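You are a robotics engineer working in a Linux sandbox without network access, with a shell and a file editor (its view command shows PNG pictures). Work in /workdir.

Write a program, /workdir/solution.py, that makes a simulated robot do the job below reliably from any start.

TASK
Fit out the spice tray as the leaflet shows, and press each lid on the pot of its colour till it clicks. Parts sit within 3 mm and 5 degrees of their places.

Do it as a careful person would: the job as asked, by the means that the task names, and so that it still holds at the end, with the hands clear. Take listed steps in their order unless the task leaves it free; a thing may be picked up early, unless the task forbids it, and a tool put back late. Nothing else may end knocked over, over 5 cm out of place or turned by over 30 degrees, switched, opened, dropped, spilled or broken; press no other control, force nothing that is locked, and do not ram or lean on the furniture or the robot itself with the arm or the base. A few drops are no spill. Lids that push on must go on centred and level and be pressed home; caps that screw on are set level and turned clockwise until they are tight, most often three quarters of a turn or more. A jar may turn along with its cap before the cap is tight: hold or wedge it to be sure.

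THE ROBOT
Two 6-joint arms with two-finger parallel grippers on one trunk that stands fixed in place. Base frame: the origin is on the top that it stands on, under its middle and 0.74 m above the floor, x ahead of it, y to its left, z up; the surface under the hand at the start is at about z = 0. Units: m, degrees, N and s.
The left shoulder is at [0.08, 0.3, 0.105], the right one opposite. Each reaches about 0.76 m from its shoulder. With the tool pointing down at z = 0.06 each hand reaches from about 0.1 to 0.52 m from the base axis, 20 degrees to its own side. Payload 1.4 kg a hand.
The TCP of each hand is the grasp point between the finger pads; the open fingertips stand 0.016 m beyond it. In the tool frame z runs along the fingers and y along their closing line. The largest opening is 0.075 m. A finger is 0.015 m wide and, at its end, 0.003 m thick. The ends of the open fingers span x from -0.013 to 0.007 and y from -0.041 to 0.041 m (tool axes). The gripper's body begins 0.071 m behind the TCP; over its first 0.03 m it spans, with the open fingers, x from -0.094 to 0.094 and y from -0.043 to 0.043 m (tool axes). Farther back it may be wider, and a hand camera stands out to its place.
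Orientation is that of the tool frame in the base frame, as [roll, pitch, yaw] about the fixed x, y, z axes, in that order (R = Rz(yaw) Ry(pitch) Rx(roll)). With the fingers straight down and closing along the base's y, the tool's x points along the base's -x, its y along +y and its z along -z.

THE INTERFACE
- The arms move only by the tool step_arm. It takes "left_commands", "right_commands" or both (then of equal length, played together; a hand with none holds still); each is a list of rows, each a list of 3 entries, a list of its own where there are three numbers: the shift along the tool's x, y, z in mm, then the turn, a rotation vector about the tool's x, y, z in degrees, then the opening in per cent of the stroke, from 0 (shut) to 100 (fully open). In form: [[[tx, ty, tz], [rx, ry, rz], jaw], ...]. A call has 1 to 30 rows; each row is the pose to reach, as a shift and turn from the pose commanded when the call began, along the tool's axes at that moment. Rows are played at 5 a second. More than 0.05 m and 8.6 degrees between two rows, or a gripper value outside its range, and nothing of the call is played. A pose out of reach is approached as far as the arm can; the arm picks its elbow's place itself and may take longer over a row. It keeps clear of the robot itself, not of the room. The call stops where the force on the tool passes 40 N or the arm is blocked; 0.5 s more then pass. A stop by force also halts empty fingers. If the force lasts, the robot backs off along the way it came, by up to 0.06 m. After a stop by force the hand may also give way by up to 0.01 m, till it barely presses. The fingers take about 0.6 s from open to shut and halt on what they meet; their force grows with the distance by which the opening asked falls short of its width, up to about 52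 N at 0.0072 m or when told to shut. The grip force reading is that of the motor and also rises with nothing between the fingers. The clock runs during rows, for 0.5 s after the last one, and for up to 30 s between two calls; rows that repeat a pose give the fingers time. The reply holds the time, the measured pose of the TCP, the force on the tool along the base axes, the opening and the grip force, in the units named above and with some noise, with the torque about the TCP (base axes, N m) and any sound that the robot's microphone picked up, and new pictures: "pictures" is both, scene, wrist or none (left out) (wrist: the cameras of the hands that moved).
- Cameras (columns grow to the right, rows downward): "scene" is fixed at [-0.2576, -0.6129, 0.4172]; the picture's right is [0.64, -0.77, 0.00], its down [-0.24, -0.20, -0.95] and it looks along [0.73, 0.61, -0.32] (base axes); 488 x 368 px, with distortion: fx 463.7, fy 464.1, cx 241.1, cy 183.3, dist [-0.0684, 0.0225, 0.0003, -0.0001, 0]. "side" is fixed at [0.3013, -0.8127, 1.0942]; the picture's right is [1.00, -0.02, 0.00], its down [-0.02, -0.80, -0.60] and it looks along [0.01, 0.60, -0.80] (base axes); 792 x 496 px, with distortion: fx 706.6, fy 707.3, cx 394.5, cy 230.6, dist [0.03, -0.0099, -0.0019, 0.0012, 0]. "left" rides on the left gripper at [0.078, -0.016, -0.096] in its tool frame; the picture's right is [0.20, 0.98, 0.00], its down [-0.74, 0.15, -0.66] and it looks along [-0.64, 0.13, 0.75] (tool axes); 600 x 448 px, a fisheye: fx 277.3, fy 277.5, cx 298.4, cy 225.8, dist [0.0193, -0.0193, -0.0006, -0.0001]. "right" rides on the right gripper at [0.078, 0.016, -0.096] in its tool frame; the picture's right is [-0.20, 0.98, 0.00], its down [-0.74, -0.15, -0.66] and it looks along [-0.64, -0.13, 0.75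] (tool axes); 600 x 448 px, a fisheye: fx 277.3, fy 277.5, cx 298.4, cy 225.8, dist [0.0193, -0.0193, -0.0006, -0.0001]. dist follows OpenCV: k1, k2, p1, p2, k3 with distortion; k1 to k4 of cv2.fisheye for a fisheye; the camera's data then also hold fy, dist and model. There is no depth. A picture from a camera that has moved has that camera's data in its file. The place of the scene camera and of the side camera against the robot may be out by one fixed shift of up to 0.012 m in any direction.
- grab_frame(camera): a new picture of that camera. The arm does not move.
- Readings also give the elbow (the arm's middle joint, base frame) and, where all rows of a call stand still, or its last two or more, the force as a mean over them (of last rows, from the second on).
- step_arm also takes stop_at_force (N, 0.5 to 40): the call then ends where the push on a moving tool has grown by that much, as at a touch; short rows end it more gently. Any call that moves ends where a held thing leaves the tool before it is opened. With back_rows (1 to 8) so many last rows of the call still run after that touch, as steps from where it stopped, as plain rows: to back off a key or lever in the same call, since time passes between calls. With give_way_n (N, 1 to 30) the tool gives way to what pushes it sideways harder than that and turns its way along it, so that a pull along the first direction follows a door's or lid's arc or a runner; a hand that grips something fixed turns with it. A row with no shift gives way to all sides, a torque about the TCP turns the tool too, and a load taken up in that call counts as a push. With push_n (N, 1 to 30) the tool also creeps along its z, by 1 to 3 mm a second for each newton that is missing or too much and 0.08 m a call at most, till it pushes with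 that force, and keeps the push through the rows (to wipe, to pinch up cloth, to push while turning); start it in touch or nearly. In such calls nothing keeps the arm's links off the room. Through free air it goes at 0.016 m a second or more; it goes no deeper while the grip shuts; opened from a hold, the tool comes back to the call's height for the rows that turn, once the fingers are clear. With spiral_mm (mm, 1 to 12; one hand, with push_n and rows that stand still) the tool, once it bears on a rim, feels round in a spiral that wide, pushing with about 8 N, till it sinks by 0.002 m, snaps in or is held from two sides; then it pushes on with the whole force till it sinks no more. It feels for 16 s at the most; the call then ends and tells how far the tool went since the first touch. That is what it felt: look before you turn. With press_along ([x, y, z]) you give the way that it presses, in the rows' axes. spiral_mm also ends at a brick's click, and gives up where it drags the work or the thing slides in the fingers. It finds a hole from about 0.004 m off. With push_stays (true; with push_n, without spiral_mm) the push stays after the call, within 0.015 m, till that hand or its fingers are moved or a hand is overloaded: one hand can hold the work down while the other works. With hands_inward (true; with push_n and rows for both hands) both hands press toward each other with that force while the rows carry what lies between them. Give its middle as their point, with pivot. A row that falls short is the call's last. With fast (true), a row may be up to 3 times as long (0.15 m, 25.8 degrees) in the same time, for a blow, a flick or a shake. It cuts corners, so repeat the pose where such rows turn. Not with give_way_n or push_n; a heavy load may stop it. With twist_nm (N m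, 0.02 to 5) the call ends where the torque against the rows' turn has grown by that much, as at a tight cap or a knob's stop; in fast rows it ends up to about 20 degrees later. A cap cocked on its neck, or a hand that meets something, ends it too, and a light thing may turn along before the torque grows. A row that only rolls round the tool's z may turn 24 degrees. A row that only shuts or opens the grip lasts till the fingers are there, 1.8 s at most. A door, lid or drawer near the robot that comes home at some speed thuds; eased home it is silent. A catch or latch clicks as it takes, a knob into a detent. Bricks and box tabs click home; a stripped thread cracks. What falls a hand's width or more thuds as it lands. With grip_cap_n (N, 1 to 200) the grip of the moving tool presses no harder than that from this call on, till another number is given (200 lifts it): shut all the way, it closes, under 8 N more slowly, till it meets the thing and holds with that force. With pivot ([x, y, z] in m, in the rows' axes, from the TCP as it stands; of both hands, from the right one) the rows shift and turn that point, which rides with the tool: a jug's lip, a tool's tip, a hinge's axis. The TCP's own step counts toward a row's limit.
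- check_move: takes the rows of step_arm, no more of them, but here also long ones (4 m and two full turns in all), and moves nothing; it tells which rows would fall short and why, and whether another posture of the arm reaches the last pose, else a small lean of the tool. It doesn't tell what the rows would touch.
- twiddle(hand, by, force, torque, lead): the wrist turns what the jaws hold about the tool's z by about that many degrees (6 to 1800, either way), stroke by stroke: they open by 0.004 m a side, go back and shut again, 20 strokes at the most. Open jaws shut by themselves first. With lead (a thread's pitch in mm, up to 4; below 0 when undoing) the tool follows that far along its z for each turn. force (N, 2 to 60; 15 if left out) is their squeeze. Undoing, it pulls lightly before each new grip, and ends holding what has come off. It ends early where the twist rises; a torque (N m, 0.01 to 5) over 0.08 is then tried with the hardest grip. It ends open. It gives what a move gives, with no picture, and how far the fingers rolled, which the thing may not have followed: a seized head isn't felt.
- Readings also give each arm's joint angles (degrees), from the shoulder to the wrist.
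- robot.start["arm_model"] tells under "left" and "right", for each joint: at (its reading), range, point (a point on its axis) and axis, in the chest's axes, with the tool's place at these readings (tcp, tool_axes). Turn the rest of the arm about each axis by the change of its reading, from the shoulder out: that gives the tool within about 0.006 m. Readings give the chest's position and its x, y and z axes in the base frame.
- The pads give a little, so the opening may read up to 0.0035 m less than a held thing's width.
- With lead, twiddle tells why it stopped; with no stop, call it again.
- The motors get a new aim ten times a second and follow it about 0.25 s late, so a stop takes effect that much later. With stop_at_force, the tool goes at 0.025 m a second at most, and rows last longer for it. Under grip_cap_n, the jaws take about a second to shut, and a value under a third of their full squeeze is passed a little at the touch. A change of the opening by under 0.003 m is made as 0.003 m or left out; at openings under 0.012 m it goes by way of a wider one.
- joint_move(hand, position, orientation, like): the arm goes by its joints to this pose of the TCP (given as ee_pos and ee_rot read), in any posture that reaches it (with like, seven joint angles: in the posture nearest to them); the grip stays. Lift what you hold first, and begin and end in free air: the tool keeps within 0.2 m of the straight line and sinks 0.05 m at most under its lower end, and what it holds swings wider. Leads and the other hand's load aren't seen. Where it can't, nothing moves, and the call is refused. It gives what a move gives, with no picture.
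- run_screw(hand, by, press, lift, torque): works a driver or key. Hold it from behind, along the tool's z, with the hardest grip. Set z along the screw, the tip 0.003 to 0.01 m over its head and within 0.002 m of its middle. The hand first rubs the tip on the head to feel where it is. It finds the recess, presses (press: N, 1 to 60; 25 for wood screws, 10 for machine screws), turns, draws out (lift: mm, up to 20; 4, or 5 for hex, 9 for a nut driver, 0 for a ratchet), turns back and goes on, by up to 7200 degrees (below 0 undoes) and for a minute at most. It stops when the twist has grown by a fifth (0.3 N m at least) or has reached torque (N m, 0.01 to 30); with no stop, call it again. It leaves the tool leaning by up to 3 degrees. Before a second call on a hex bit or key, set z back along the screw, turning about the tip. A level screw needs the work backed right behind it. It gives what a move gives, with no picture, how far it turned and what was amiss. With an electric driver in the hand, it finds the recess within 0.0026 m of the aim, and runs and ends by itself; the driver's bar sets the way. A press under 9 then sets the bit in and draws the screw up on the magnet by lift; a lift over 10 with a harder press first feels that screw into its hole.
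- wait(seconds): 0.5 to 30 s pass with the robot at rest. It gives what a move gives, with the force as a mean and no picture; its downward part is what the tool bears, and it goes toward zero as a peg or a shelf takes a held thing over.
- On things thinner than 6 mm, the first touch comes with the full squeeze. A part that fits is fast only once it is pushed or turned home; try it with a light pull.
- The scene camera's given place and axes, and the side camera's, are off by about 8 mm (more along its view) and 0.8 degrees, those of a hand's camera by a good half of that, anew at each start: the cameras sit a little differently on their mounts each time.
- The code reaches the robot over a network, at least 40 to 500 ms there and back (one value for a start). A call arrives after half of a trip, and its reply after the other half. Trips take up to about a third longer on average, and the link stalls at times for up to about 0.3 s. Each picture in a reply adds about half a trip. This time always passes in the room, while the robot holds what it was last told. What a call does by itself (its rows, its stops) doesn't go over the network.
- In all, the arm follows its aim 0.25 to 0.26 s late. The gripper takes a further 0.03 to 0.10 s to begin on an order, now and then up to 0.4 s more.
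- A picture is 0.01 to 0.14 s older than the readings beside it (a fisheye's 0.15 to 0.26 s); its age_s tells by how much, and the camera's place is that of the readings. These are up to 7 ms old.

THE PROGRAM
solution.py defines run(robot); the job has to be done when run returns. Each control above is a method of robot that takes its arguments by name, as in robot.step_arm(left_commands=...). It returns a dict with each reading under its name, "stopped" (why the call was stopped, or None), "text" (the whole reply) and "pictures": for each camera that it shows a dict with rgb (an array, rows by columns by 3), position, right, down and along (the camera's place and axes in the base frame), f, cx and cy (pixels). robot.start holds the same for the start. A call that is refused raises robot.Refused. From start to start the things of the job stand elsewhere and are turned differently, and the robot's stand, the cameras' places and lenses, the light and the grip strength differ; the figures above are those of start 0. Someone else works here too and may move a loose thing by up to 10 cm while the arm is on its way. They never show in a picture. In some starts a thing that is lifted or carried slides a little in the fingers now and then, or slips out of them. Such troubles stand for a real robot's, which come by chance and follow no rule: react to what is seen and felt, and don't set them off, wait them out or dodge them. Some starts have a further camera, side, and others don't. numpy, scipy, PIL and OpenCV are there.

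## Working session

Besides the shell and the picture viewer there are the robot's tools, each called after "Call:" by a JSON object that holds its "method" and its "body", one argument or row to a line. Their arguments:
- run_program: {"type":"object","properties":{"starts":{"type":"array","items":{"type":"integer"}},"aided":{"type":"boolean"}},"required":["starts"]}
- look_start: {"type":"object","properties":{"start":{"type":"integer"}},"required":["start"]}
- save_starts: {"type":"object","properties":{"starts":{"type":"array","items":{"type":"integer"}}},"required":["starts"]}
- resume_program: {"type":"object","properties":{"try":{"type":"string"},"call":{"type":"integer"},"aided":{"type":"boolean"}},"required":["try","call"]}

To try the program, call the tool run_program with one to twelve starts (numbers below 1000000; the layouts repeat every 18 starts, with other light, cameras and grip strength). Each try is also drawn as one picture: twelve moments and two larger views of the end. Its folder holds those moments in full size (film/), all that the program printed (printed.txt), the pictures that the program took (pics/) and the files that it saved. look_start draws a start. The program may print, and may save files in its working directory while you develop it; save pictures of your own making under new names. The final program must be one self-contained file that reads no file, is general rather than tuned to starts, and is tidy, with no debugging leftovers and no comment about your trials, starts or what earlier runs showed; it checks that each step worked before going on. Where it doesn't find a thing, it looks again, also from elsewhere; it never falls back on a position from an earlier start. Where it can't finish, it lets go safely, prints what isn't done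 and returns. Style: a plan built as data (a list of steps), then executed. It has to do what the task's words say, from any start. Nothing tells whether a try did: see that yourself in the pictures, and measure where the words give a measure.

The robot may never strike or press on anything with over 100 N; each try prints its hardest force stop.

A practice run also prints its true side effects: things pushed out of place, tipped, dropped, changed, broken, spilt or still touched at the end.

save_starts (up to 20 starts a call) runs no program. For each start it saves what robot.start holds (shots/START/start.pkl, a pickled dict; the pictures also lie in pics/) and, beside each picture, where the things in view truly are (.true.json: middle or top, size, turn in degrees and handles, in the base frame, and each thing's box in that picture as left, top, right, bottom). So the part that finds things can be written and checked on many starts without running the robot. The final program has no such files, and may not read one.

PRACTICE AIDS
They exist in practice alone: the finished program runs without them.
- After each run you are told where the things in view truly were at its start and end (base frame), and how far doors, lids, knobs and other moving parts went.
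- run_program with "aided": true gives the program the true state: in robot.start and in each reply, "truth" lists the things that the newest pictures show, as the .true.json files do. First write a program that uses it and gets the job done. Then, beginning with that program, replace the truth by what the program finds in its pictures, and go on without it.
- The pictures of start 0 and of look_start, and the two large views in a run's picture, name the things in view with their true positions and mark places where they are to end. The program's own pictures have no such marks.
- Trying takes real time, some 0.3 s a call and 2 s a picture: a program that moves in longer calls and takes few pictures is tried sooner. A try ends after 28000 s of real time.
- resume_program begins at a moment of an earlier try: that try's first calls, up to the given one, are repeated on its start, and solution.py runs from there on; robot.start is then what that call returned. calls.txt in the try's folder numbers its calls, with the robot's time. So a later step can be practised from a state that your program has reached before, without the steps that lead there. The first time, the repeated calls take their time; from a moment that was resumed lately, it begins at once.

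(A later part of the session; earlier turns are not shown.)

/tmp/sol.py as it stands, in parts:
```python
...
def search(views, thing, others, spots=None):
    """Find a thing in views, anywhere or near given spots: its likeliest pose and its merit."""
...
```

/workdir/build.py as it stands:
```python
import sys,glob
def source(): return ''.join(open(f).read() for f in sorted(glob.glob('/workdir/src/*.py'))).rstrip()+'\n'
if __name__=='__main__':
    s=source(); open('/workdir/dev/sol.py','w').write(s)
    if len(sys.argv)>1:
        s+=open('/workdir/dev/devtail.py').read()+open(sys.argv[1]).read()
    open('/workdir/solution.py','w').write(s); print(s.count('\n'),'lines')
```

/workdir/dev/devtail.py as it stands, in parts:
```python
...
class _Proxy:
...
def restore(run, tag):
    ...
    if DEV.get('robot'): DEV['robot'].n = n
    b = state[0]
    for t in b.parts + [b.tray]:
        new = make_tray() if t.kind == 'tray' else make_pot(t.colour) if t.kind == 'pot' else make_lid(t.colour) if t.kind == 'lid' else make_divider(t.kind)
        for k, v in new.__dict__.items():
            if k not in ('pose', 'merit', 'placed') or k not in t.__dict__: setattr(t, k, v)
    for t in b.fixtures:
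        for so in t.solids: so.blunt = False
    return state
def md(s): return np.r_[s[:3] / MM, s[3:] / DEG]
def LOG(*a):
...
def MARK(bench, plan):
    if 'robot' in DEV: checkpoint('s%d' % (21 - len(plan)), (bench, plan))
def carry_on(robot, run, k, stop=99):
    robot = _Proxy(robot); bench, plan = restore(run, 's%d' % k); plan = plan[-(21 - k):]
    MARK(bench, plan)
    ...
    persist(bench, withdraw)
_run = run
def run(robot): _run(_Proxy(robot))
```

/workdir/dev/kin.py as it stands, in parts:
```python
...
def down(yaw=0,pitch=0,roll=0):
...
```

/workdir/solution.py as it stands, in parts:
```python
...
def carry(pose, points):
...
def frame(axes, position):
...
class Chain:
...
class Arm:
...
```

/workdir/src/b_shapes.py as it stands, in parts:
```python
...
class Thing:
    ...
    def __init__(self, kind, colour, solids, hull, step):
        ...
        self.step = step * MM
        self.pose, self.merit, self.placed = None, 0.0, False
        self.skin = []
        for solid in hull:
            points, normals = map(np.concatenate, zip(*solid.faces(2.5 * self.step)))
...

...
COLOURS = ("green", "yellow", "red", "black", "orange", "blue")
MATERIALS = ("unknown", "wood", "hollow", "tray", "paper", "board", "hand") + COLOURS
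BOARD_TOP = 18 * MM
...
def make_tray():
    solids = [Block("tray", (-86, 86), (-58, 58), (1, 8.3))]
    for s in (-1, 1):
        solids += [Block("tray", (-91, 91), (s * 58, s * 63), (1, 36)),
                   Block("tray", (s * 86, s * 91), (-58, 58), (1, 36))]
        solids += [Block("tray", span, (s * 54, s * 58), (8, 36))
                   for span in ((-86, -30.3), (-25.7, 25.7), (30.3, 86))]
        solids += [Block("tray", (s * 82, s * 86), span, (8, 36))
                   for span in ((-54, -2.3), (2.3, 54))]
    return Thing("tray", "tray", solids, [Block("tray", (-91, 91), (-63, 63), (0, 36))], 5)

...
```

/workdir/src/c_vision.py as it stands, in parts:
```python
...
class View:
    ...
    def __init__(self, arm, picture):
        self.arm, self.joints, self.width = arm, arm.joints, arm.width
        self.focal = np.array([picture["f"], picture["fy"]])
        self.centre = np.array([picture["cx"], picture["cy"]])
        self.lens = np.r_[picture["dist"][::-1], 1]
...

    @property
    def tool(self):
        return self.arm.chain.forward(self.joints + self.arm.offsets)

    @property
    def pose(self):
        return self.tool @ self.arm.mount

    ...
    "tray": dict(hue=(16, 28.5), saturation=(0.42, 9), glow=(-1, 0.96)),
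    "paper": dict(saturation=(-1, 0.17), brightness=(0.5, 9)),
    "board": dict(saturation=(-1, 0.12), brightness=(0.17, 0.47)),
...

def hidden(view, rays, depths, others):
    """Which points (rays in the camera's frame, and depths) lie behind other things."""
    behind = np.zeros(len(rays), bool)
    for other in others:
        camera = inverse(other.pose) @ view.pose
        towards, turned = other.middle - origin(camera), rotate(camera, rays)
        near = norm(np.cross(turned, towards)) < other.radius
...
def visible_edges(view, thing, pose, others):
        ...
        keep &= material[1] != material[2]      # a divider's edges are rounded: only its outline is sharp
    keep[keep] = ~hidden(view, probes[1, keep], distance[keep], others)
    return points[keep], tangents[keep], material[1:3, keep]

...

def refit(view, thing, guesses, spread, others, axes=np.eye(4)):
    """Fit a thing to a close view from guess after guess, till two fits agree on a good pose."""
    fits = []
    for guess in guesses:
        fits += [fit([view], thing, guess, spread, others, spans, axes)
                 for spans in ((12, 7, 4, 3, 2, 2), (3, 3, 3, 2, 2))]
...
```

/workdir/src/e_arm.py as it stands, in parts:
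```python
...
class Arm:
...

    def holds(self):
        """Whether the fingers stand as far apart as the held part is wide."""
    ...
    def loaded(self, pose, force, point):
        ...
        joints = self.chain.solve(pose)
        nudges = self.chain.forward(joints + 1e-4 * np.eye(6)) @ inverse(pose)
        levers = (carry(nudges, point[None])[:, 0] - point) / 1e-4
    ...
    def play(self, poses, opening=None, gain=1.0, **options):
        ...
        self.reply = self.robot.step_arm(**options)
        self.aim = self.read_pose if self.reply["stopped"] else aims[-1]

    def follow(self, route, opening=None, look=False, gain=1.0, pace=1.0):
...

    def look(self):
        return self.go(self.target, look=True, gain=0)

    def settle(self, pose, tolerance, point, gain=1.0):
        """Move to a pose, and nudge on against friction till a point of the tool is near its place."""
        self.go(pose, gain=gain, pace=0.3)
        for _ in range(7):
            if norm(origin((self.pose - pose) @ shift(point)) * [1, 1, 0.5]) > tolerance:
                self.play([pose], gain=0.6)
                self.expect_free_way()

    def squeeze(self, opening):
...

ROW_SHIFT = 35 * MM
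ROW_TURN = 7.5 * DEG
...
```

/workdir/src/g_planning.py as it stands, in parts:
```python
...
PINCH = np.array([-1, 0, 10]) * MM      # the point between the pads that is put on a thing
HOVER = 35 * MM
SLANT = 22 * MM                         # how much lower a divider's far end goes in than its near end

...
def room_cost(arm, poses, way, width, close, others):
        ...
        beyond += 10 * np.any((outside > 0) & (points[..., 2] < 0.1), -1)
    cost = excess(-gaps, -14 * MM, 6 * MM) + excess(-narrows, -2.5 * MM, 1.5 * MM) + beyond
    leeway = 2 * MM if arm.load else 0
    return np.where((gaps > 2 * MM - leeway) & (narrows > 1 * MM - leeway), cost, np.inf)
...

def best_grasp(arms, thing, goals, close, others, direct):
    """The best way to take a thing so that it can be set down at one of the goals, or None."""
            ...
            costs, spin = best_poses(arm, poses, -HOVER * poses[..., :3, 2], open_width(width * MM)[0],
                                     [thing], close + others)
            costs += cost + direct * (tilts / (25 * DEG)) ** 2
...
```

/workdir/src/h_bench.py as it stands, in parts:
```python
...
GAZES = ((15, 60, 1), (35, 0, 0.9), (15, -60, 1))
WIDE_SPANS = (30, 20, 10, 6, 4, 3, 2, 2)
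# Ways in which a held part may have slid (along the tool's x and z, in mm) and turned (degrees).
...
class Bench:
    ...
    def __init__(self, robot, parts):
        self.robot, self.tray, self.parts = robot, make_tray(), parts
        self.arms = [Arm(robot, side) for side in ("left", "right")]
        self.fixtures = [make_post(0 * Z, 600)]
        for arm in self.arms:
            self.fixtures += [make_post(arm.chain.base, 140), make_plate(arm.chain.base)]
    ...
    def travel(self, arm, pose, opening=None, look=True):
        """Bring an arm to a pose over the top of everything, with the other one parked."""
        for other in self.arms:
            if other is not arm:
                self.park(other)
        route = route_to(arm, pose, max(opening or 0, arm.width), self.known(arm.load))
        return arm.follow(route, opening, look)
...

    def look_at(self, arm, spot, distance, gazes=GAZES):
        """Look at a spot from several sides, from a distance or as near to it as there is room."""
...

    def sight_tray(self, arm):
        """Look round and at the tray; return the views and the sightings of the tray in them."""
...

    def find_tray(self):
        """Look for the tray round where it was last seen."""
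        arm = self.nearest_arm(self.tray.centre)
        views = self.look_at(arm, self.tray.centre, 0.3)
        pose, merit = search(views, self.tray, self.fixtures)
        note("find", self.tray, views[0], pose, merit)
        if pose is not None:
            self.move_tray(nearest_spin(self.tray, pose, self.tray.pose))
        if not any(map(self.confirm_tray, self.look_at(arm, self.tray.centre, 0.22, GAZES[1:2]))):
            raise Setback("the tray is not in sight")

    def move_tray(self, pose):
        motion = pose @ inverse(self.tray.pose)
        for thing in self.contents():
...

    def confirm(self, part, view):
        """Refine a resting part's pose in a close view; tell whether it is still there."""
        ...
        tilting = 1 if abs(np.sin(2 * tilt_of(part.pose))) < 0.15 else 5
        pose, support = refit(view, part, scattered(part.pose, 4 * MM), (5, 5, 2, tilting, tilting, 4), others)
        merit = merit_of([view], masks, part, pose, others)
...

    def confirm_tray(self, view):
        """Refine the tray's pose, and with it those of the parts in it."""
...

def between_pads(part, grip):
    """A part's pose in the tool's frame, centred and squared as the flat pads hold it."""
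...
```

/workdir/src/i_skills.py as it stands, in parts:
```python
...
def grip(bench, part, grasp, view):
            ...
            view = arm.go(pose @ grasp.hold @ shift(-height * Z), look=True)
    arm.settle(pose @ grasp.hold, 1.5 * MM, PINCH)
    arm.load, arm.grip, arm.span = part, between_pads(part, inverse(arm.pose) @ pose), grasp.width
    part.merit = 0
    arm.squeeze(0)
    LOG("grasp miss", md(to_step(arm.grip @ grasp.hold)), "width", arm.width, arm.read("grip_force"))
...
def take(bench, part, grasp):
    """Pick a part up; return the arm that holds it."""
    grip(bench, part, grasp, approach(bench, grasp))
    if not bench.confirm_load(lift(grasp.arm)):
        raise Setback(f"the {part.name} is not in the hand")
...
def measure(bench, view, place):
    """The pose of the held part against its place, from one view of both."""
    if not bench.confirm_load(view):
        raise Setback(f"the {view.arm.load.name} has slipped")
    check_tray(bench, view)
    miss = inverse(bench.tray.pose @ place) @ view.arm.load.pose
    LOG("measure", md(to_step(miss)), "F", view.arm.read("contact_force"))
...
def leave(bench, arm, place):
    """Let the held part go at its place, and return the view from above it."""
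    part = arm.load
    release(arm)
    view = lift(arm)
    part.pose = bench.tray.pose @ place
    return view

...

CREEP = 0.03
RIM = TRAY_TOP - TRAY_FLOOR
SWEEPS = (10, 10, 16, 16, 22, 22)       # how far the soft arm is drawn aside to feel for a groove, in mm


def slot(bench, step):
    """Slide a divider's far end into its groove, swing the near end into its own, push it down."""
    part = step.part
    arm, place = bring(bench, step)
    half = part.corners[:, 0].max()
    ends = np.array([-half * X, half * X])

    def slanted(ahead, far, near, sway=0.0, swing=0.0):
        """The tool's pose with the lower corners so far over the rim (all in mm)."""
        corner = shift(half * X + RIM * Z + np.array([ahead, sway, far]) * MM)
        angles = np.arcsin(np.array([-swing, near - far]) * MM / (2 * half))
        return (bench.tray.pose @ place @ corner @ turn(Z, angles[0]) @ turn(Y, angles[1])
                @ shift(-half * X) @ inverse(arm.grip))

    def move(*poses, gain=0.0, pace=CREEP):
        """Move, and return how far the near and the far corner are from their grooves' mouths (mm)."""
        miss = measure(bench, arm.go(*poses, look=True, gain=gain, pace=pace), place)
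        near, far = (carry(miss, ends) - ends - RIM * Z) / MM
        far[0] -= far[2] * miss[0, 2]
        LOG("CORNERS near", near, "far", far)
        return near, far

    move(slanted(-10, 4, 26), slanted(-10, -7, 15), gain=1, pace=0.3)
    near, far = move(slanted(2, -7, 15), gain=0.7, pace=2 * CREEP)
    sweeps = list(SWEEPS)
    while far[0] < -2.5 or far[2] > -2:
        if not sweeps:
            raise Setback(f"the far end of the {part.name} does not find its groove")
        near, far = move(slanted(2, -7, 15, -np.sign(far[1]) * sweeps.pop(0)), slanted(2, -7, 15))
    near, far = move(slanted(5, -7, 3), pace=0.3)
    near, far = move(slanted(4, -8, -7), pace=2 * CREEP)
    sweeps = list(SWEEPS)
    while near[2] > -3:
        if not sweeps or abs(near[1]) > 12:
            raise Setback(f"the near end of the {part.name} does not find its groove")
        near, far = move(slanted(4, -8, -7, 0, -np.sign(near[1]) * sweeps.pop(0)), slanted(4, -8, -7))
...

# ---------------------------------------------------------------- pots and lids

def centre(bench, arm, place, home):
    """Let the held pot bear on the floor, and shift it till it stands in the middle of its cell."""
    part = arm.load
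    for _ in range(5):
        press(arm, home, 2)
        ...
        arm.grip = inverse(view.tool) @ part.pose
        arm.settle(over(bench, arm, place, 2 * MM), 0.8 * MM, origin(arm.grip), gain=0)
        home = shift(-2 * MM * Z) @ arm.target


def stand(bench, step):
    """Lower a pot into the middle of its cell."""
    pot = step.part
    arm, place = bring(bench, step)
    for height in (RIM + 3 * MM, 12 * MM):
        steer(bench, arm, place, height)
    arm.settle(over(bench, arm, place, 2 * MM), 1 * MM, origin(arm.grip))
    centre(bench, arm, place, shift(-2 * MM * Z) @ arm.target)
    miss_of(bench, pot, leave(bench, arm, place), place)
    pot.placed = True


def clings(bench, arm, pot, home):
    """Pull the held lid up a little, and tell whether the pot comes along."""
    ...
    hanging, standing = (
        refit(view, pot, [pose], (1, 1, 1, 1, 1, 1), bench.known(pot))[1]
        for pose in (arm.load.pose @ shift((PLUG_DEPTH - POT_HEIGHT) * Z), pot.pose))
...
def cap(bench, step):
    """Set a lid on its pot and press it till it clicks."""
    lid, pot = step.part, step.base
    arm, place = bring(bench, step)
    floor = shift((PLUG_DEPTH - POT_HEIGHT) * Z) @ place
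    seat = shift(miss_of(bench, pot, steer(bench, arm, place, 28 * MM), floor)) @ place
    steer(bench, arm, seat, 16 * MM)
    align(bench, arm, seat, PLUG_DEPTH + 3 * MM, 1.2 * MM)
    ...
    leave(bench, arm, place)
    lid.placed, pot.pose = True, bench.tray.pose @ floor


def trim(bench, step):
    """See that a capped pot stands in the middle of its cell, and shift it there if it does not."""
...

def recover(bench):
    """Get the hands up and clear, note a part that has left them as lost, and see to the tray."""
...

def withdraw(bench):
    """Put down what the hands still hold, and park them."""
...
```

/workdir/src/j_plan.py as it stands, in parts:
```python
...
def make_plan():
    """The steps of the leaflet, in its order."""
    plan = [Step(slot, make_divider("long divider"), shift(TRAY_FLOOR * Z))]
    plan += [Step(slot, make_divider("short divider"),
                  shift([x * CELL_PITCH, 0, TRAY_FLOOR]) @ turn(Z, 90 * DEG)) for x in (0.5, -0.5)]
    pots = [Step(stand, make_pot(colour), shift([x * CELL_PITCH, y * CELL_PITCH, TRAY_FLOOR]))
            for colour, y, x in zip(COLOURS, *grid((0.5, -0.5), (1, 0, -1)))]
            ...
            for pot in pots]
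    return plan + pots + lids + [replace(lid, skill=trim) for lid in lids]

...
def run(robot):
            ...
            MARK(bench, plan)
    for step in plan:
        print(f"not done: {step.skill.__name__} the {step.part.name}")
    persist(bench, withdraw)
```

```bash
cd /workdir && cp -r src src_bak5 && python - <<'E'
def edit(path, *pairs):
    s=open(path).read()
    for a,b in pairs:
        assert s.count(a)==1,(path,a[:60],s.count(a))
        s=s.replace(a,b)
    open(path,'w').write(s)

edit('src/b_shapes.py',
('''MATERIALS = ("unknown", "wood", "hollow", "tray", "paper", "board", "hand") + COLOURS''',
 '''MATERIALS = ("unknown", "wood", "hollow", "tray", "contents", "paper", "board", "hand") + COLOURS'''),
('''    solids = [Block("tray", (-86, 86), (-58, 58), (1, 8.3))]
    for s in (-1, 1):
''','''    solids = [Block("tray", (-86, 86), (-58, 58), (1, 8.3))]
    hull = [Block("contents", (-82, 82), (-54, 54), (0, 36))]
    for s in (-1, 1):
        hull += [Block("tray", (-91, 91), (s * 54, s * 63), (0, 36)),
                 Block("tray", (s * 82, s * 91), (-54, 54), (0, 36))]
'''),
('''solids, [Block("tray", (-91, 91), (-63, 63), (0, 36))], 5)''','''solids, hull, 5)'''),
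('''        self.pose, self.merit, self.placed = None, 0.0, False
''','''        self.pose, self.merit, self.placed = None, 0.0, False
        self.tried = []         # the tool's poses in earlier attempts to take it
'''))

edit('src/c_vision.py',
('''        self.arm, self.joints, self.width = arm, arm.joints, arm.width
''','''        self.arm, self.joints, self.width = arm, arm.joints, arm.width
        self.correction = np.eye(4)
'''),
('''        return self.tool @ self.arm.mount''','''        return self.correction @ self.tool @ self.arm.mount'''),
('''    "paper": dict(''','''    "contents": dict(hue=(-15, 58), saturation=(0.28, 9)),
    "paper": dict('''),
('''def hidden(view, rays, depths, others):
    """Which points (rays in the camera's frame, and depths) lie behind other things."""
    behind = np.zeros(len(rays), bool)
    for other in others:
        camera = inverse(other.pose) @ view.pose
''','''def hidden(view, rays, depths, others, motion):
    """Which points (rays in the camera's frame, and depths) lie behind other things.

    The things in the tray are taken along by a motion.
    """
    behind = np.zeros(len(rays), bool)
    for other in others:
        camera = inverse(motion @ other.pose if other.placed else other.pose) @ view.pose
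'''),
('''    keep[keep] = ~hidden(view, probes[1, keep], distance[keep], others)
''','''    motion = pose @ inverse(thing.pose) if thing.kind == "tray" and thing.pose is not None else np.eye(4)
    keep[keep] = ~hidden(view, probes[1, keep], distance[keep], others, motion)
'''),
('''def refit(view, thing, guesses, spread, others, axes=np.eye(4)):
    """Fit a thing to a close view from''','''def refit(views, thing, guesses, spread, others, axes=np.eye(4)):
    """Fit a thing to close views from'''),
('''fit([view], thing, guess, spread, others, spans, axes)''','''fit(views, thing, guess, spread, others, spans, axes)'''))

edit('src/e_arm.py',
('''        nudges = self.chain.forward(joints + 1e-4 * np.eye(6)) @ inverse(pose)''',
 '''        nudges = self.chain.forward(joints + 1e-4 * np.eye(6)) @ inverse(self.chain.forward(joints))'''),
('''        self.aim = self.read_pose if self.reply["stopped"] else aims[-1]
''','''        fell_short = "out of reach" in self.reply["text"] and norm(origin(aims[-1] - self.read_pose)) > 6 * MM
        self.aim = self.read_pose if self.reply["stopped"] or fell_short else aims[-1]
'''),
('''    def look(self):
        return self.go(self.target, look=True, gain=0)
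''','''    def look(self):
        return self.go(self.target, look=True, gain=0)

    def glance(self):
        """The view from an arm at rest, with no move that would disturb the other."""
        return View(self, self.robot.grab_frame(camera=self.side)["pictures"][self.side])
'''),
('''            if norm(origin((self.pose - pose) @ shift(point)) * [1, 1, 0.5]) > tolerance:
                self.play([pose], gain=0.6)
                self.expect_free_way()
''','''            miss = norm(origin((self.pose - pose) @ shift(point)) * [1, 1, 0.5])
            if miss < tolerance or self.error_to(pose) > 25 * MM or self.bearing > TOUCH:
                break
            self.play([pose], gain=0.6)
            self.expect_free_way()

    def ease(self):
        """Take back the push of a hand that bears on something."""
        self.go(self.pose, gain=0, pace=0.5)
        for _ in range(3):
            if self.bearing > TOUCH:
                self.go(self.loaded(self.target, (self.bearing - 1) * Z, origin(self.pose)), gain=0, pace=0.5)
                self.aim = self.read_pose
'''),
('''    def holds(self):''','''    @property
    def bearing(self):
        """The force with which the hand bears down on something."""
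        return self.read("contact_force")[2]

    def holds(self):'''),
('''ROW_SHIFT = 35 * MM''','''TOUCH = 3.0             # N: the least force that is not mere friction in the joints
ROW_SHIFT = 35 * MM'''))

edit('src/g_planning.py',
('''    cost = excess(-gaps, -14 * MM, 6 * MM) + excess(-narrows, -2.5 * MM, 1.5 * MM) + beyond
''','''    own_foot = norm((points - arm.chain.base) * [1, 1, 0]) + np.maximum(points[..., 2] - 0.11, 0)
    cost = (excess(-gaps, -14 * MM, 6 * MM) + excess(-narrows, -2.5 * MM, 1.5 * MM)
            + excess(-own_foot.min(-1), -80 * MM, 5 * MM) + beyond)
'''),
('''def best_grasp(''','''def repeat_cost(thing, poses):
    """The cost of poses that are much like those of earlier attempts to take a thing."""
    return sum(8 * ((norm(origin(poses - tried)) < 25 * MM)
                    & (abs(poses - tried)[..., :3, :3].max((-2, -1)) < 0.25)) for tried in thing.tried)


def best_grasp('''),
('''                                     [thing], close + others)''','''                                     [thing], close + others, repeat_cost(thing, poses))'''))

s=open('src/h_bench.py').read()
a=s.index("    def look_at(self"); b=s.index("    def sight_tray")
s=s[:a]+'''    def clear_for(self, arm, poses):
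        """At which poses a hand, with its fingers shut, is well clear of everything."""
        points = arm.outline(poses, 0)
        return ((gaps_to(self.known(arm.load), points) > 20 * MM) & (arm.margin(poses) > 4 * DEG)
                & (points[..., 2].min(-1) > SAFE_HEIGHT))

    def look_at(self, arm, spot, distance, gazes=GAZES):
        """Look at a spot from several sides, from a distance or as near to it as there is room."""
        views, leans = [], np.arange(-30, 60, 3)
        for lean, roll, share in gazes:
            for extra in (0, 0.04, 0.08):
                poses = arm.gazes(spot, leans, roll, share * distance + extra)
                usable = self.clear_for(arm, poses)
                if usable.any():
                    views.append(self.travel(arm, poses[usable][abs(leans - lean)[usable].argmin()], 0))
                    break
        return views

    def post_witness(self, worker, pose):
        """Bring the worker's fellow to where it sees the face of a divider at a pose.

        A hand's own camera sees a divider that it holds end-on, and cannot tell its height and slant.
        """
        arm = next(arm for arm in self.arms if arm is not worker)
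        spot = origin(pose) + 35 * MM * Z
        poses = np.concatenate([arm.gazes(spot, np.arange(0, 60, 4), roll, distance)
                                for roll, distance in zip(*grid(range(-60, 61, 20), (0.24, 0.28, 0.33)))])
        poses = poses[self.clear_for(arm, poses)]
        sights = origin(poses @ arm.mount) - spot
        busy = worker.outline(worker.pose, worker.width)
        for option in poses[np.argsort(-abs(sights @ pose[:3, 1]) / norm(sights) ** 2)]:
            if norm(arm.outline(option, 0)[:, None] - busy).min() > 70 * MM:
                arm.follow(route_to(arm, option, 0, self.known()), 0)
                self.witness = arm
                return
        raise Setback("there is no place from which to watch")

    def testimony(self):
        """The witness's view, shifted so that it shows the tray just where that is known to be."""
        view = self.witness.glance()
        pose, support = self.fit_tray(view, self.tray.pose)
        note("witness", self.tray, view, pose, support)
        if support < TRAY_SEEN:
            raise Setback("the tray is not clearly seen")
        view.correction = self.tray.pose @ inverse(pose)
        return view

'''+s[b:]
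a=s.index("    def find_tray"); b=s.index("    def confirm(self")
s=s[:a]+'''    def find_tray(self):
        """Look for the tray round where it was last seen."""
        arm, centre = self.nearest_arm(self.tray.centre), self.tray.centre
        views = self.look_at(arm, centre, 0.3)
        if not any(self.confirm_tray(view) for view in views):
            spots = list(origin(scattered(shift(centre), 0.07)))
            pose, merit = search(views, self.tray, self.fixtures, spots)
            note("find", self.tray, views[0], pose, merit)
            if pose is None or not any(self.confirm_tray(view, nearest_spin(self.tray, pose, self.tray.pose))
                                       for view in views):
                raise Setback("the tray is not in sight")

'''+s[b:]
a=s.index("    def confirm_tray"); b=s.index("def between_pads")
s=s[:a]+'''    def fit_tray(self, view, guess):
        level = shift(origin(guess) * [1, 1, 0]) @ turn(Z, heading(guess[:3, 0]))
        guesses = np.r_[scattered(level, 4 * MM), scattered(level, 12 * MM)[1:]]
        return refit([view], self.tray, guesses, (5, 5, 2, 0.6, 0.6, 2), self.known(self.tray))

    def confirm_tray(self, view, guess=None):
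        """Refine the tray's pose, and with it those of the parts in it."""
        if view.arm.load:
            view.arm.load.pose = view.tool @ view.arm.grip
        pose, self.tray.merit = self.fit_tray(view, self.tray.pose if guess is None else guess)
        note("tray", self.tray, view, pose, self.tray.merit)
        if self.tray.merit >= TRAY_SEEN:
            motion = pose @ inverse(self.tray.pose)
            for thing in self.contents(view.arm.load):
                thing.pose = motion @ thing.pose
        return self.tray.merit >= TRAY_SEEN

    def confirm_placed(self, part, view):
        """Refine where a round part stands in the tray, at the height that it has there."""
        pose, support = refit([view], part, scattered(part.pose, 2 * MM), (2, 2, 0.1, 0.1, 0.1, 0.1),
                              self.known(part), self.tray.pose)
        note("placed", part, view, pose, support)
        there = support > 0.33 and norm(origin(pose - part.pose)) < 8 * MM
        part.pose = pose if there else part.pose
        return there

    def confirm_load(self, view, *more):
        """See how the held part lies between the pads; it counts as moved only on clear evidence."""
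        arm, part, views = view.arm, view.arm.load, [view, *more]
        if not arm.holds():
            return False
        pose, others = view.tool @ between_pads(part, arm.grip), self.contents(part)
        support = fit(views, part, pose, [0.01] * 6, others, (2,))[1]
        if support < 0.9:
            guesses = [view.tool @ shift([x * MM, 0, z * MM]) @ turn(Y, pitch * DEG, PINCH)
                       @ inverse(view.tool) @ pose for x, z, pitch in SLIPS]
            moved, backing = refit(views, part, guesses, (3, 0.15, 3, 0.1, 5, 0.1), others, view.tool)
            if backing > support + (0.02 if more else 0.08):
                pose, support = moved, backing
        note("load", part, view, pose, support)
        if support > 0.3:
            arm.grip, part.pose = inverse(view.tool) @ pose, pose
        return support > 0.3


'''+s[b:]
s=s.replace("pose, support = refit(view, part, scattered(part.pose, 4 * MM)","pose, support = refit([view], part, scattered(part.pose, 4 * MM)")
s=s.replace('''WIDE_SPANS =''','''TRAY_SEEN = 0.47        # the share of the tray's edges that a view has to bear out
WIDE_SPANS =''')
s=s.replace('''        self.arms = [Arm(robot, side) for side in ("left", "right")]
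''','''        self.arms = [Arm(robot, side) for side in ("left", "right")]
        self.witness = None     # an arm that watches the other at work
''')
s=s.replace('''        for other in self.arms:
            if other is not arm:
                self.park(other)
''','''        self.witness = None
        for other in self.arms:
            if other is not arm:
                self.park(other)
''')
open('src/h_bench.py','w').write(s)
E
```

```text
(no output)
```

```bash
cd /workdir && python - <<'E'
def edit(path, *pairs):
    s=open(path).read()
    for a,b in pairs:
        assert s.count(a)==1,(path,a[:60],s.count(a))
        s=s.replace(a,b)
    open(path,'w').write(s)
s=open('src/i_skills.py').read()
a=s.index("CREEP = 0.03"); b=s.index("# ---------------------------------------------------------------- pots and lids")
s=s[:a]+'''CREEP = 0.03
RIM = TRAY_TOP - TRAY_FLOOR
FLUSH = 1.8 * MM        # how far an end of a divider may stand proud


def ends_of(divider):
    """The lower corners of a divider: the near one, and the far one under the hand's camera."""
    return divider.corners[:, 0].max() * np.array([-X, X])


def thread(bench, arm, place):
    """Slide the held divider's far end into its groove, then swing the near end into its own."""
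    ends = ends_of(arm.load)

    def slanted(ahead, far, near, sway=0.0, swing=0.0):
        """The tool's pose with the lower corners so far over the rim (all in mm)."""
        corner = shift(ends[1] + RIM * Z + np.array([ahead, sway, far]) * MM)
        angles = np.arcsin(np.array([-swing, near - far]) * MM / norm(2 * ends[1]))
        return (bench.tray.pose @ place @ corner @ turn(Z, angles[0]) @ turn(Y, angles[1])
                @ shift(ends[0]) @ inverse(arm.grip))

    def move(*poses, gain=0.0, pace=2 * CREEP):
        """Move, and return how far the near and the far corner are from their grooves' mouths (mm)."""
        miss = measure(bench, arm.go(*poses, look=True, gain=gain, pace=pace), place)
        near, far = (carry(miss, ends) - ends - RIM * Z) / MM
        far[0] -= far[2] * miss[0, 2]
        LOG("CORNERS near", near, "far", far)
        return near, far

    near, far = move(slanted(-10, 8, 28), gain=1, pace=0.3)
    sway, swing = 7, 0
    for _ in range(18):
        if far[2] > -2 or far[0] > 2.5:         # the far end is not down inside the tray
            arm.go(shift(8 * MM * Z) @ arm.target, slanted(-10, 8, 28), gain=0, pace=0.3)
            near, far = move(slanted(-10, -7, 15), gain=1, pace=0.3)
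            swing = 0
        elif far[0] < -5.5:                     # it has not reached the wall
            near, far = move(slanted(2, -7, 15), gain=0.7)
        elif far[0] < -2:                       # it bears on the wall beside the groove
            sway = min(sway + 3, 22)
            near, far = move(slanted(2, -7, 15, -np.sign(far[1]) * sway), slanted(2, -7, 15), pace=CREEP)
        elif near[2] > 7:                       # it is in, and the near end is still high
            near, far = move(slanted(5, -8, 3), pace=0.3)
        elif near[2] > -2.5:                    # the near end hovers over the rim or bears on it
            swing = np.clip(swing - near[1] - 3 * np.sign(near[1]) * (near[2] < 1), -10, 10)
            near, far = move(slanted(5, -13, -5, 0, swing))
        else:
            arm.go(slanted(0, -12, -12), gain=0, pace=0.1)
            return
    raise Setback(f"the {arm.load.name} does not find its grooves")


def slot(bench, step):
    """Set a divider into its grooves and slide it down."""
    if step.part.placed:
        return
    arm, place = bring(bench, step)
    bench.post_witness(arm, bench.tray.pose @ place)
    thread(bench, arm, place)
    step.part.placed = True
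    for force in (2, 3, 5):
        press(arm, over(bench, arm, place, 0), force, 0.1)
        if carry(measure(bench, arm.look(), place), ends_of(step.part))[:, 2].max() < FLUSH:
            break
        arm.go(*scattered(arm.target, 8 * MM)[::-1], gain=0, pace=0.2)
    leave(bench, arm, place)


def poke(bench, part, spot):
    """Press with shut fingers on a part's upper edge, at a pose given in the tray's frame."""
    tools = (spot @ spins(part, 2)[:, None] @ turn(Y, np.arange(-30, 31, 10) * DEG)
             @ FINGERS_DOWN @ shift(-FINGERTIP)).reshape(1, -1, 4, 4)
    plans = [(arm, *best_poses(arm, bench.tray.pose @ shift(4 * MM * Z) @ tools, HOVER * Z, 0,
                               *surroundings(bench, part))) for arm in bench.arms]
    arm, _, (choice,) = min(plans, key=score_of)
    tool = tools[0, choice]
    check_tray(bench, bench.travel(arm, bench.tray.pose @ shift(HOVER * Z) @ tool, 0))
    arm.settle(bench.tray.pose @ shift(5 * MM * Z) @ tool, 1 * MM, FINGERTIP)
    press(arm, bench.tray.pose @ tool, 8, 0.1)
    arm.ease()
    lift(arm)
    return arm


def tamp(bench, step):
    """See from the side that a divider is fully down, and press on its higher end till it is."""
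    part, worker = step.part, bench.arms[0]
    for _ in range(8):
        home = bench.tray.pose @ step.place
        if not bench.witness:
            bench.post_witness(worker, home)
        pose, support = refit([bench.testimony()], part, home @ shift(np.outer((0, 5, 12, 20), MM * Z)),
                              (0.3, 0.1, 4, 0.1, 3, 0.1), bench.known(part), home)
        heights = carry(inverse(home) @ pose, ends_of(part))[:, 2]
        LOG("HEIGHTS", heights / MM, support)
        if support < 0.3:
            raise Setback(f"the {part.name} is not seen in its grooves")
        if heights.max() < FLUSH:
            part.pose = home
            return
        share = np.clip((heights[1] - heights[0]) / (4 * MM), -0.6, 0.6)
        worker = poke(bench, part, inverse(bench.tray.pose) @ pose @ shift(share * ends_of(part)[1] + RIM * Z))
    raise Setback(f"the {part.name} does not go fully down")


'''+s[b:]
open('src/i_skills.py','w').write(s)
edit('src/i_skills.py',
('''    arm.settle(pose @ grasp.hold, 1.5 * MM, PINCH)
''','''    arm.settle(pose @ grasp.hold, 1.5 * MM, PINCH)
    if arm.error_to(pose @ grasp.hold) > 7 * MM:
        raise Setback(f"the hand does not get to the {part.name}")
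'''),
('''    grip(bench, part, grasp, approach(bench, grasp))
''','''    part.tried.append(grasp.pose @ grasp.hold)
    grip(bench, part, grasp, approach(bench, grasp))
'''),
('''    """The pose of the held part against its place, from one view of both."""
    if not bench.confirm_load(view):
        raise Setback(f"the {view.arm.load.name} has slipped")
    check_tray(bench, view)
''','''    """The pose of the held part against its place, from views that show both."""
    check_tray(bench, view)
    if not bench.confirm_load(view, *[bench.testimony()] if bench.witness else []):
        raise Setback(f"the {view.arm.load.name} has slipped")
'''),
('''    part = arm.load
    release(arm)
    view = lift(arm)
''','''    part = arm.load
    arm.ease()
    release(arm)
    view = lift(arm)
'''),
('''        arm.settle(over(bench, arm, place, 2 * MM), 0.8 * MM, origin(arm.grip), gain=0)
''','''        arm.ease()
        arm.settle(over(bench, arm, place, 2 * MM), 0.8 * MM, origin(arm.grip), gain=0)
'''),
('''    pot = step.part
    arm, place = bring(bench, step)
    for height in (RIM + 3 * MM, 12 * MM):
        steer(bench, arm, place, height)
    arm.settle(over(bench, arm, place, 2 * MM), 1 * MM, origin(arm.grip))
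    centre(bench, arm, place, shift(-2 * MM * Z) @ arm.target)
    miss_of(bench, pot, leave(bench, arm, place), place)
    pot.placed = True
''','''    pot = step.part
    if pot.placed:
        return inspect(bench, pot)
    arm, place = bring(bench, step)
    for height in (RIM + 3 * MM, 12 * MM):
        steer(bench, arm, place, height)
    arm.settle(over(bench, arm, place, 3 * MM), 1 * MM, origin(arm.grip))
    pot.placed = True
    centre(bench, arm, place, shift(-3 * MM * Z) @ arm.target)
    miss_of(bench, pot, leave(bench, arm, place), place)
'''),
('''def stand(bench, step):''','''def inspect(bench, pot):
    """Look from several sides whether a pot that was let go stands in its cell."""
    views = bench.look_at(bench.nearest_arm(pot.centre), pot.centre, 0.18)
    if not any(bench.confirm_tray(view) and bench.confirm_placed(pot, view) for view in views):
        pot.placed = False
        raise Setback(f"the {pot.name} does not stand in its cell")


def stand(bench, step):'''),
('''        refit(view, pot, [pose],''','''        refit([view], pot, [pose],'''),
('''    lid, pot = step.part, step.base
    arm, place = bring(bench, step)
''','''    lid, pot = step.part, step.base
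    if lid.placed:
        return
    arm, place = bring(bench, step)
'''),
('''    centre(bench, arm, place, home)
    leave(bench, arm, place)
    lid.placed, pot.pose = True, bench.tray.pose @ floor
''','''    lid.placed, pot.pose = True, bench.tray.pose @ floor
    centre(bench, arm, place, home)
    leave(bench, arm, place)
'''))
s=open('src/i_skills.py').read()
a=s.index("def recover("); b=s.index("def withdraw")
s=s[:a]+'''def recover(bench, afresh):
    """Get the hands up and clear, note a part that has left them as lost, and see to the tray.

    Afresh, a held part is put down, so that it is taken with a new hold.
    """
    bench.witness = None
    for arm in bench.arms:
        arm.ease()
        if arm.load:
            arm.squeeze(0)
            if arm.width < 1.5 * MM or arm.load.placed:
                release(arm)
        view = lift(arm) if origin(arm.pose)[2] < 0.1 else arm.look()
        if arm.load and (not bench.confirm_load(view) or afresh):
            set_aside(bench, arm)
    if bench.tray.pose is not None and bench.tray.merit < TRAY_SEEN:
        bench.find_tray()


'''+s[b:]
open('src/i_skills.py','w').write(s)
edit('src/g_planning.py',('''HOVER = 35 * MM
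''','''FINGERTIP = np.array([0, 0, 16]) * MM
HOVER = 35 * MM
'''))
edit('src/j_plan.py',
('''    plan = [Step(slot, make_divider("long divider"), shift(TRAY_FLOOR * Z))]
    plan += [Step(slot, make_divider("short divider"),
                  shift([x * CELL_PITCH, 0, TRAY_FLOOR]) @ turn(Z, 90 * DEG)) for x in (0.5, -0.5)]
''','''    dividers = [Step(slot, make_divider("long divider"), shift(TRAY_FLOOR * Z))]
    dividers += [Step(slot, make_divider("short divider"),
                      shift([x * CELL_PITCH, 0, TRAY_FLOOR]) @ turn(Z, 90 * DEG)) for x in (0.5, -0.5)]
'''),
('''    return plan + pots + lids +''','''    dividers = [step for divider in dividers for step in (divider, replace(divider, skill=tamp))]
    return dividers + pots + lids +'''),
('''                recover(bench)''','''                recover(bench, afresh=attempt == TRIES // 2)'''),
('''    for step in plan:
        print(f"not done: {step.skill.__name__} the {step.part.name}")
''','''    undone = ", ".join(f"{step.skill.__name__} the {step.part.name}" for step in plan)
    print(f"not done: {undone}" if plan else "all steps are done")
'''))
d=open('dev/devtail.py').read()
d=d.replace("21 - len(plan)","24 - len(plan)").replace("plan = plan[-(21 - k):]","plan = plan[-(24 - k):]")
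d=d.replace("    b = state[0]\n","""    b = state[0]
    if not hasattr(b, 'witness'):
        b.witness = None
        st = _pickle.load(open(_glob.glob('/workdir/runs/%s*/log.pk' % run)[0], 'rb'))[2]
        for a in b.arms: a.chain = Chain(st, a.side)
    for t in b.fixtures + b.parts + [b.tray]:
        if not hasattr(t, 'tried'): t.tried = []
""").replace("('pose', 'merit', 'placed')","('pose', 'merit', 'placed', 'tried')")
d=d.replace("_run = run\n","""def old_plan(bench, k):
    plan = make_plan(); parts = list(dict.fromkeys(s.part for s in plan)); m = dict(zip(parts, bench.parts))
    return [replace(s, part=m[s.part], base=m.get(s.base)) for s in plan][k:]
def go_on(robot, run, tag, k, stop=99):
    robot = _Proxy(robot); bench, _ = restore(run, tag); plan = old_plan(bench, k)
    MARK(bench, plan)
    while plan and 24 - len(plan) < stop and persist(bench, plan[0].skill, plan[0]):
        plan.pop(0); MARK(bench, plan)
    persist(bench, withdraw)
_run = run
""")
open('dev/devtail.py','w').write(d)
E
cat > dev/x_a.py <<'E'
def run(robot): go_on(robot,'026_start46','s0',0,6)
E
python build.py dev/x_a.py; python -m pyflakes solution.py 2>/dev/null | head; ls runs/026_start46/ck_s0*
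```

```text
2100 lines
runs/026_start46/ck_s0_16.pk
```

Call:
{"method": "resume_program", "body": {
  "try": "026_start46",
  "call": 16
}}

```text
start 46: the program ran to its end; ended at 193 s after 87 calls; force stops 0; side effects: none; picture: runs/028_start46/film.png
truly, at the start (base frame, m): spice tray middle [0.28, -0.041, 0.018], turned 3.0 degrees; long divider middle [0.446, 0.205, 0.032], turned -90.0 degrees; short divider middle [0.403, 0.205, 0.032], turned -90.0 degrees; short divider middle [0.489, 0.205, 0.032], turned -90.0 degrees; red spice pot middle [0.413, -0.235, 0.039], turned 176.0 degrees; yellow spice pot middle [0.507, -0.384, 0.021], turned 28.0 degrees; green spice pot middle [0.407, -0.301, 0.039], turned 178.0 degrees; blue spice pot middle [0.345, -0.39, 0.039], turned 165.0 degrees; orange spice pot middle [0.231, -0.169, 0.021], turned 146.0 degrees; black spice pot middle [0.234, -0.268, 0.021], turned 104.0 degrees; red pot lid middle [0.379, 0.103, 0.03], turned -101.0 degrees; yellow pot lid middle [0.29, 0.106, 0.03], turned 115.0 degrees; green pot lid middle [0.338, 0.205, 0.03], turned -90.0 degrees; blue pot lid middle [0.302, 0.283, 0.03], turned -168.0 degrees; orange pot lid middle [0.218, 0.331, 0.021], turned -104.0 degrees; black pot lid middle [0.23, 0.198, 0.03], turned 46.0 degrees
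truly, at the end (base frame, m): spice tray middle [0.28, -0.041, 0.018], turned 3.0 degrees; long divider middle [0.28, -0.041, 0.022], turned 3.0 degrees; short divider middle [0.308, -0.039, 0.022], turned -87.0 degrees; short divider middle [0.252, -0.042, 0.022], turned -87.0 degrees; red spice pot middle [0.413, -0.235, 0.039], turned 176.0 degrees; yellow spice pot middle [0.507, -0.384, 0.021], turned 28.0 degrees; green spice pot middle [0.407, -0.301, 0.039], turned 178.0 degrees; blue spice pot middle [0.345, -0.39, 0.039], turned 165.0 degrees; orange spice pot middle [0.231, -0.169, 0.021], turned 146.0 degrees; black spice pot middle [0.234, -0.268, 0.021], turned 104.0 degrees; red pot lid middle [0.379, 0.103, 0.03], turned -101.0 degrees; yellow pot lid middle [0.29, 0.106, 0.03], turned 116.0 degrees; green pot lid middle [0.338, 0.205, 0.03], turned -90.0 degrees; blue pot lid middle [0.302, 0.283, 0.03], turned -168.0 degrees; orange pot lid middle [0.218, 0.331, 0.021], turned -103.0 degrees; black pot lid middle [0.23, 0.198, 0.03], turned 46.0 degrees
```

```bash
cd /workdir; grep -E "CORNERS|HEIGHTS|SETBACK|load|press|checkpoint" runs/028_start46/dev.txt | cut -c1-125 | sed 's/ divider//; s/CORNERS//' | head -64; grep witness runs/028_start46/dev.txt | awk 'NR%8==1' | cut -c1-120
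```

```text
[16 t46] checkpoint s0
[22 t56] load long l moved [-0.9 -0.   0.4  0.   0.3  0. ] z 46.6 tilt 1.9 [0.95]
[23 t60] load long l moved [ 0.7 -0.  -1.3  0.  -0.  -0. ] z 52.9 tilt 0.6 [1.]
[26 t0] load long l moved [-0.5  0.1  0.7  0.  -0.8  0.1] z 56.3 tilt 5.7 [0.87]
[26 t0]  near [-8.65 -0.63 25.74] far [-10.33  -1.11   9.31]
[29 t0] load long l moved [ 0.   0.   0.5 -0.  -0.1 -0. ] z 41.4 tilt 7.6 [0.93]
[29 t0]  near [-8.58  0.96 13.77] far [-8.96  1.34 -8.01]
[31 t0] load long l moved [ 0.2 -0.  -0.1  0.   0.   0. ] z 42.9 tilt 7.9 [0.92]
[31 t0]  near [ 0.86 -0.26 15.58] far [ 0.3  -0.4  -7.34]
[33 t0] load long l moved [-0.  -0.  -0.2  0.   0.1 -0. ] z 34.7 tilt 5.9 [0.97]
[33 t0]  near [-0.11  1.13  4.74] far [  0.29   0.32 -12.76]
[35 t0] load long l moved [-0. -0. -0.  0.  0. -0.] z 28.1 tilt 4.4 [0.98]
[35 t0]  near [-0.43  0.04 -3.87] far [  0.38   0.18 -17.11]
[37 t81] press 2 [-0.5 -1.5  1.7] False [ 0.84 -0.46 -0.23 -0.12  0.44  0.13]
[39 t0] load long l moved [ 0.6  0.   2.1 -0.   2.2 -0. ] z 8.5 tilt 2.6 [0.78]
[42 t86] checkpoint s1
[43 t0] HEIGHTS [-1.65 -2.34] 0.7619048
[43 t0] checkpoint s2
[49 t101] load short l moved [-2.1 -0.1  2.9 -0.  -2.7 -0. ] z 51.2 tilt 3.1 [0.85]
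[50 t104] load short l moved [-0.   0.1  0.   0.   0.   0. ] z 53.5 tilt 0.0 [0.91]
[53 t0] load short l moved [0.3 0.  4.7 0.  3.2 0. ] z 52.0 tilt 12.9 [0.97]
[53 t0]  near [-7.73  0.83 26.56] far [-10.83   1.37   0.97]
[56 t0] load short l moved [ 0. -0.  0. -0.  0. -0.] z 45.5 tilt 10.5 [0.97]
[56 t0]  near [-7.84 -0.52 17.67] far [-9.16 -1.11 -3.7 ]
[58 t0] load short l moved [-0.  0.  0. -0. -0. -0.] z 44.4 tilt 11.6 [0.95]
[58 t0]  near [-2.7   1.68 17.48] far [-3.9   2.41 -6.02]
[60 t0] load short l moved [ 0. -0. -0.  0. -0.  0.] z 43.0 tilt 11.5 [0.96]
[60 t0]  near [ 0.95 -0.75 16.01] far [ 0.06 -0.46 -7.53]
[62 t0] load short l moved [-0.3 -0.  -0.8  0.  -0.4 -0. ] z 34.2 tilt 6.2 [1.]
[62 t0]  near [-0.34 -0.55  2.19] far [  0.16  -0.45 -11.01]
[64 t0] load short l moved [ 0.  0.  0. -0.  0.  0.] z 28.1 tilt 5.1 [0.98]
[64 t0]  near [-0.85 -0.12 -4.93] far [  0.13  -0.22 -15.86]
[66 t130] press 2 [0.7 1.3 2. ] False [0.81 0.67 0.32 0.13 0.08 0.01]
[68 t0] load short l moved [-0.1 -0.  -0.3  0.   0.2  0. ] z 10.3 tilt 0.2 [0.97]
[71 t136] checkpoint s3
[72 t0] HEIGHTS [0.16 0.26] 0.9459459
[72 t0] checkpoint s4
[78 t147] load short l moved [ 1.9  0.1 -4.1  0.   3.8  0. ] z 48.2 tilt 4.4 [0.9]
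[79 t151] load short l moved [ 0.7 -0.1 -1.   0.  -2.  -0. ] z 52.7 tilt 2.3 [0.85]
[82 t0] load short l moved [-0.6  0.  -1.5  0.  -2.6  0. ] z 56.7 tilt 7.2 [0.95]
[82 t0]  near [-8.06  1.23 25.84] far [-10.44   1.85  10.98]
[85 t0] load short l moved [-0.  -0.  -0.2  0.   0.  -0. ] z 43.5 tilt 10.8 [0.87]
[85 t0]  near [-8.04 -0.13 15.67] far [-8.95  0.11 -6.29]
[87 t0] load short l moved [ 0. -0. -0. -0.  0. -0.] z 44.0 tilt 12.1 [0.91]
[87 t0]  near [-3.16 -0.22 17.66] far [-4.34  0.52 -6.96]
[89 t0] load short l moved [ 0. -0. -0.  0. -0.  0.] z 43.8 tilt 11.9 [0.83]
[89 t0]  near [ 0.7  -0.8  17.01] far [-0.37 -0.5  -7.13]
[91 t0] load short l moved [ 0.  0. -0. -0. -0. -0.] z 34.3 tilt 6.9 [0.92]
[91 t0]  near [-0.88 -0.83  2.78] far [ -0.34  -0.55 -11.54]
[93 t0] load short l moved [-0. -0.  0.  0. -0.  0.] z 28.6 tilt 5.7 [0.95]
[93 t0]  near [-1.4  -0.05 -3.95] far [ -0.37  -0.53 -15.96]
[95 t177] press 2 [-0.5  1.7  2.3] False [ 1.17  0.71  0.21 -0.29  0.53  0.02]
[97 t0] load short l moved [-1.1 -0.  -0.5  0.   0.2  0. ] z 10.7 tilt 0.4 [0.93]
[100 t186] checkpoint s5
[101 t0] HEIGHTS [0.65 0.52] 0.88940614
[101 t0] checkpoint s6
[26 t0] witness tray r moved [-0.3 -2.1 -7.7 -0.6  0.2 -0.1] z -5.0 tilt 0.8 [0.7]
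[56 t0] witness tray r moved [ 1.6 -0.7 -6.3 -0.2  0.5 -0.1] z -3.8 tilt 0.6 [0.84]
[85 t0] witness tray r moved [-1.9  0.2 -9.4 -0.8  0.9  0.8] z -6.5 tilt 1.3 [0.76]
```

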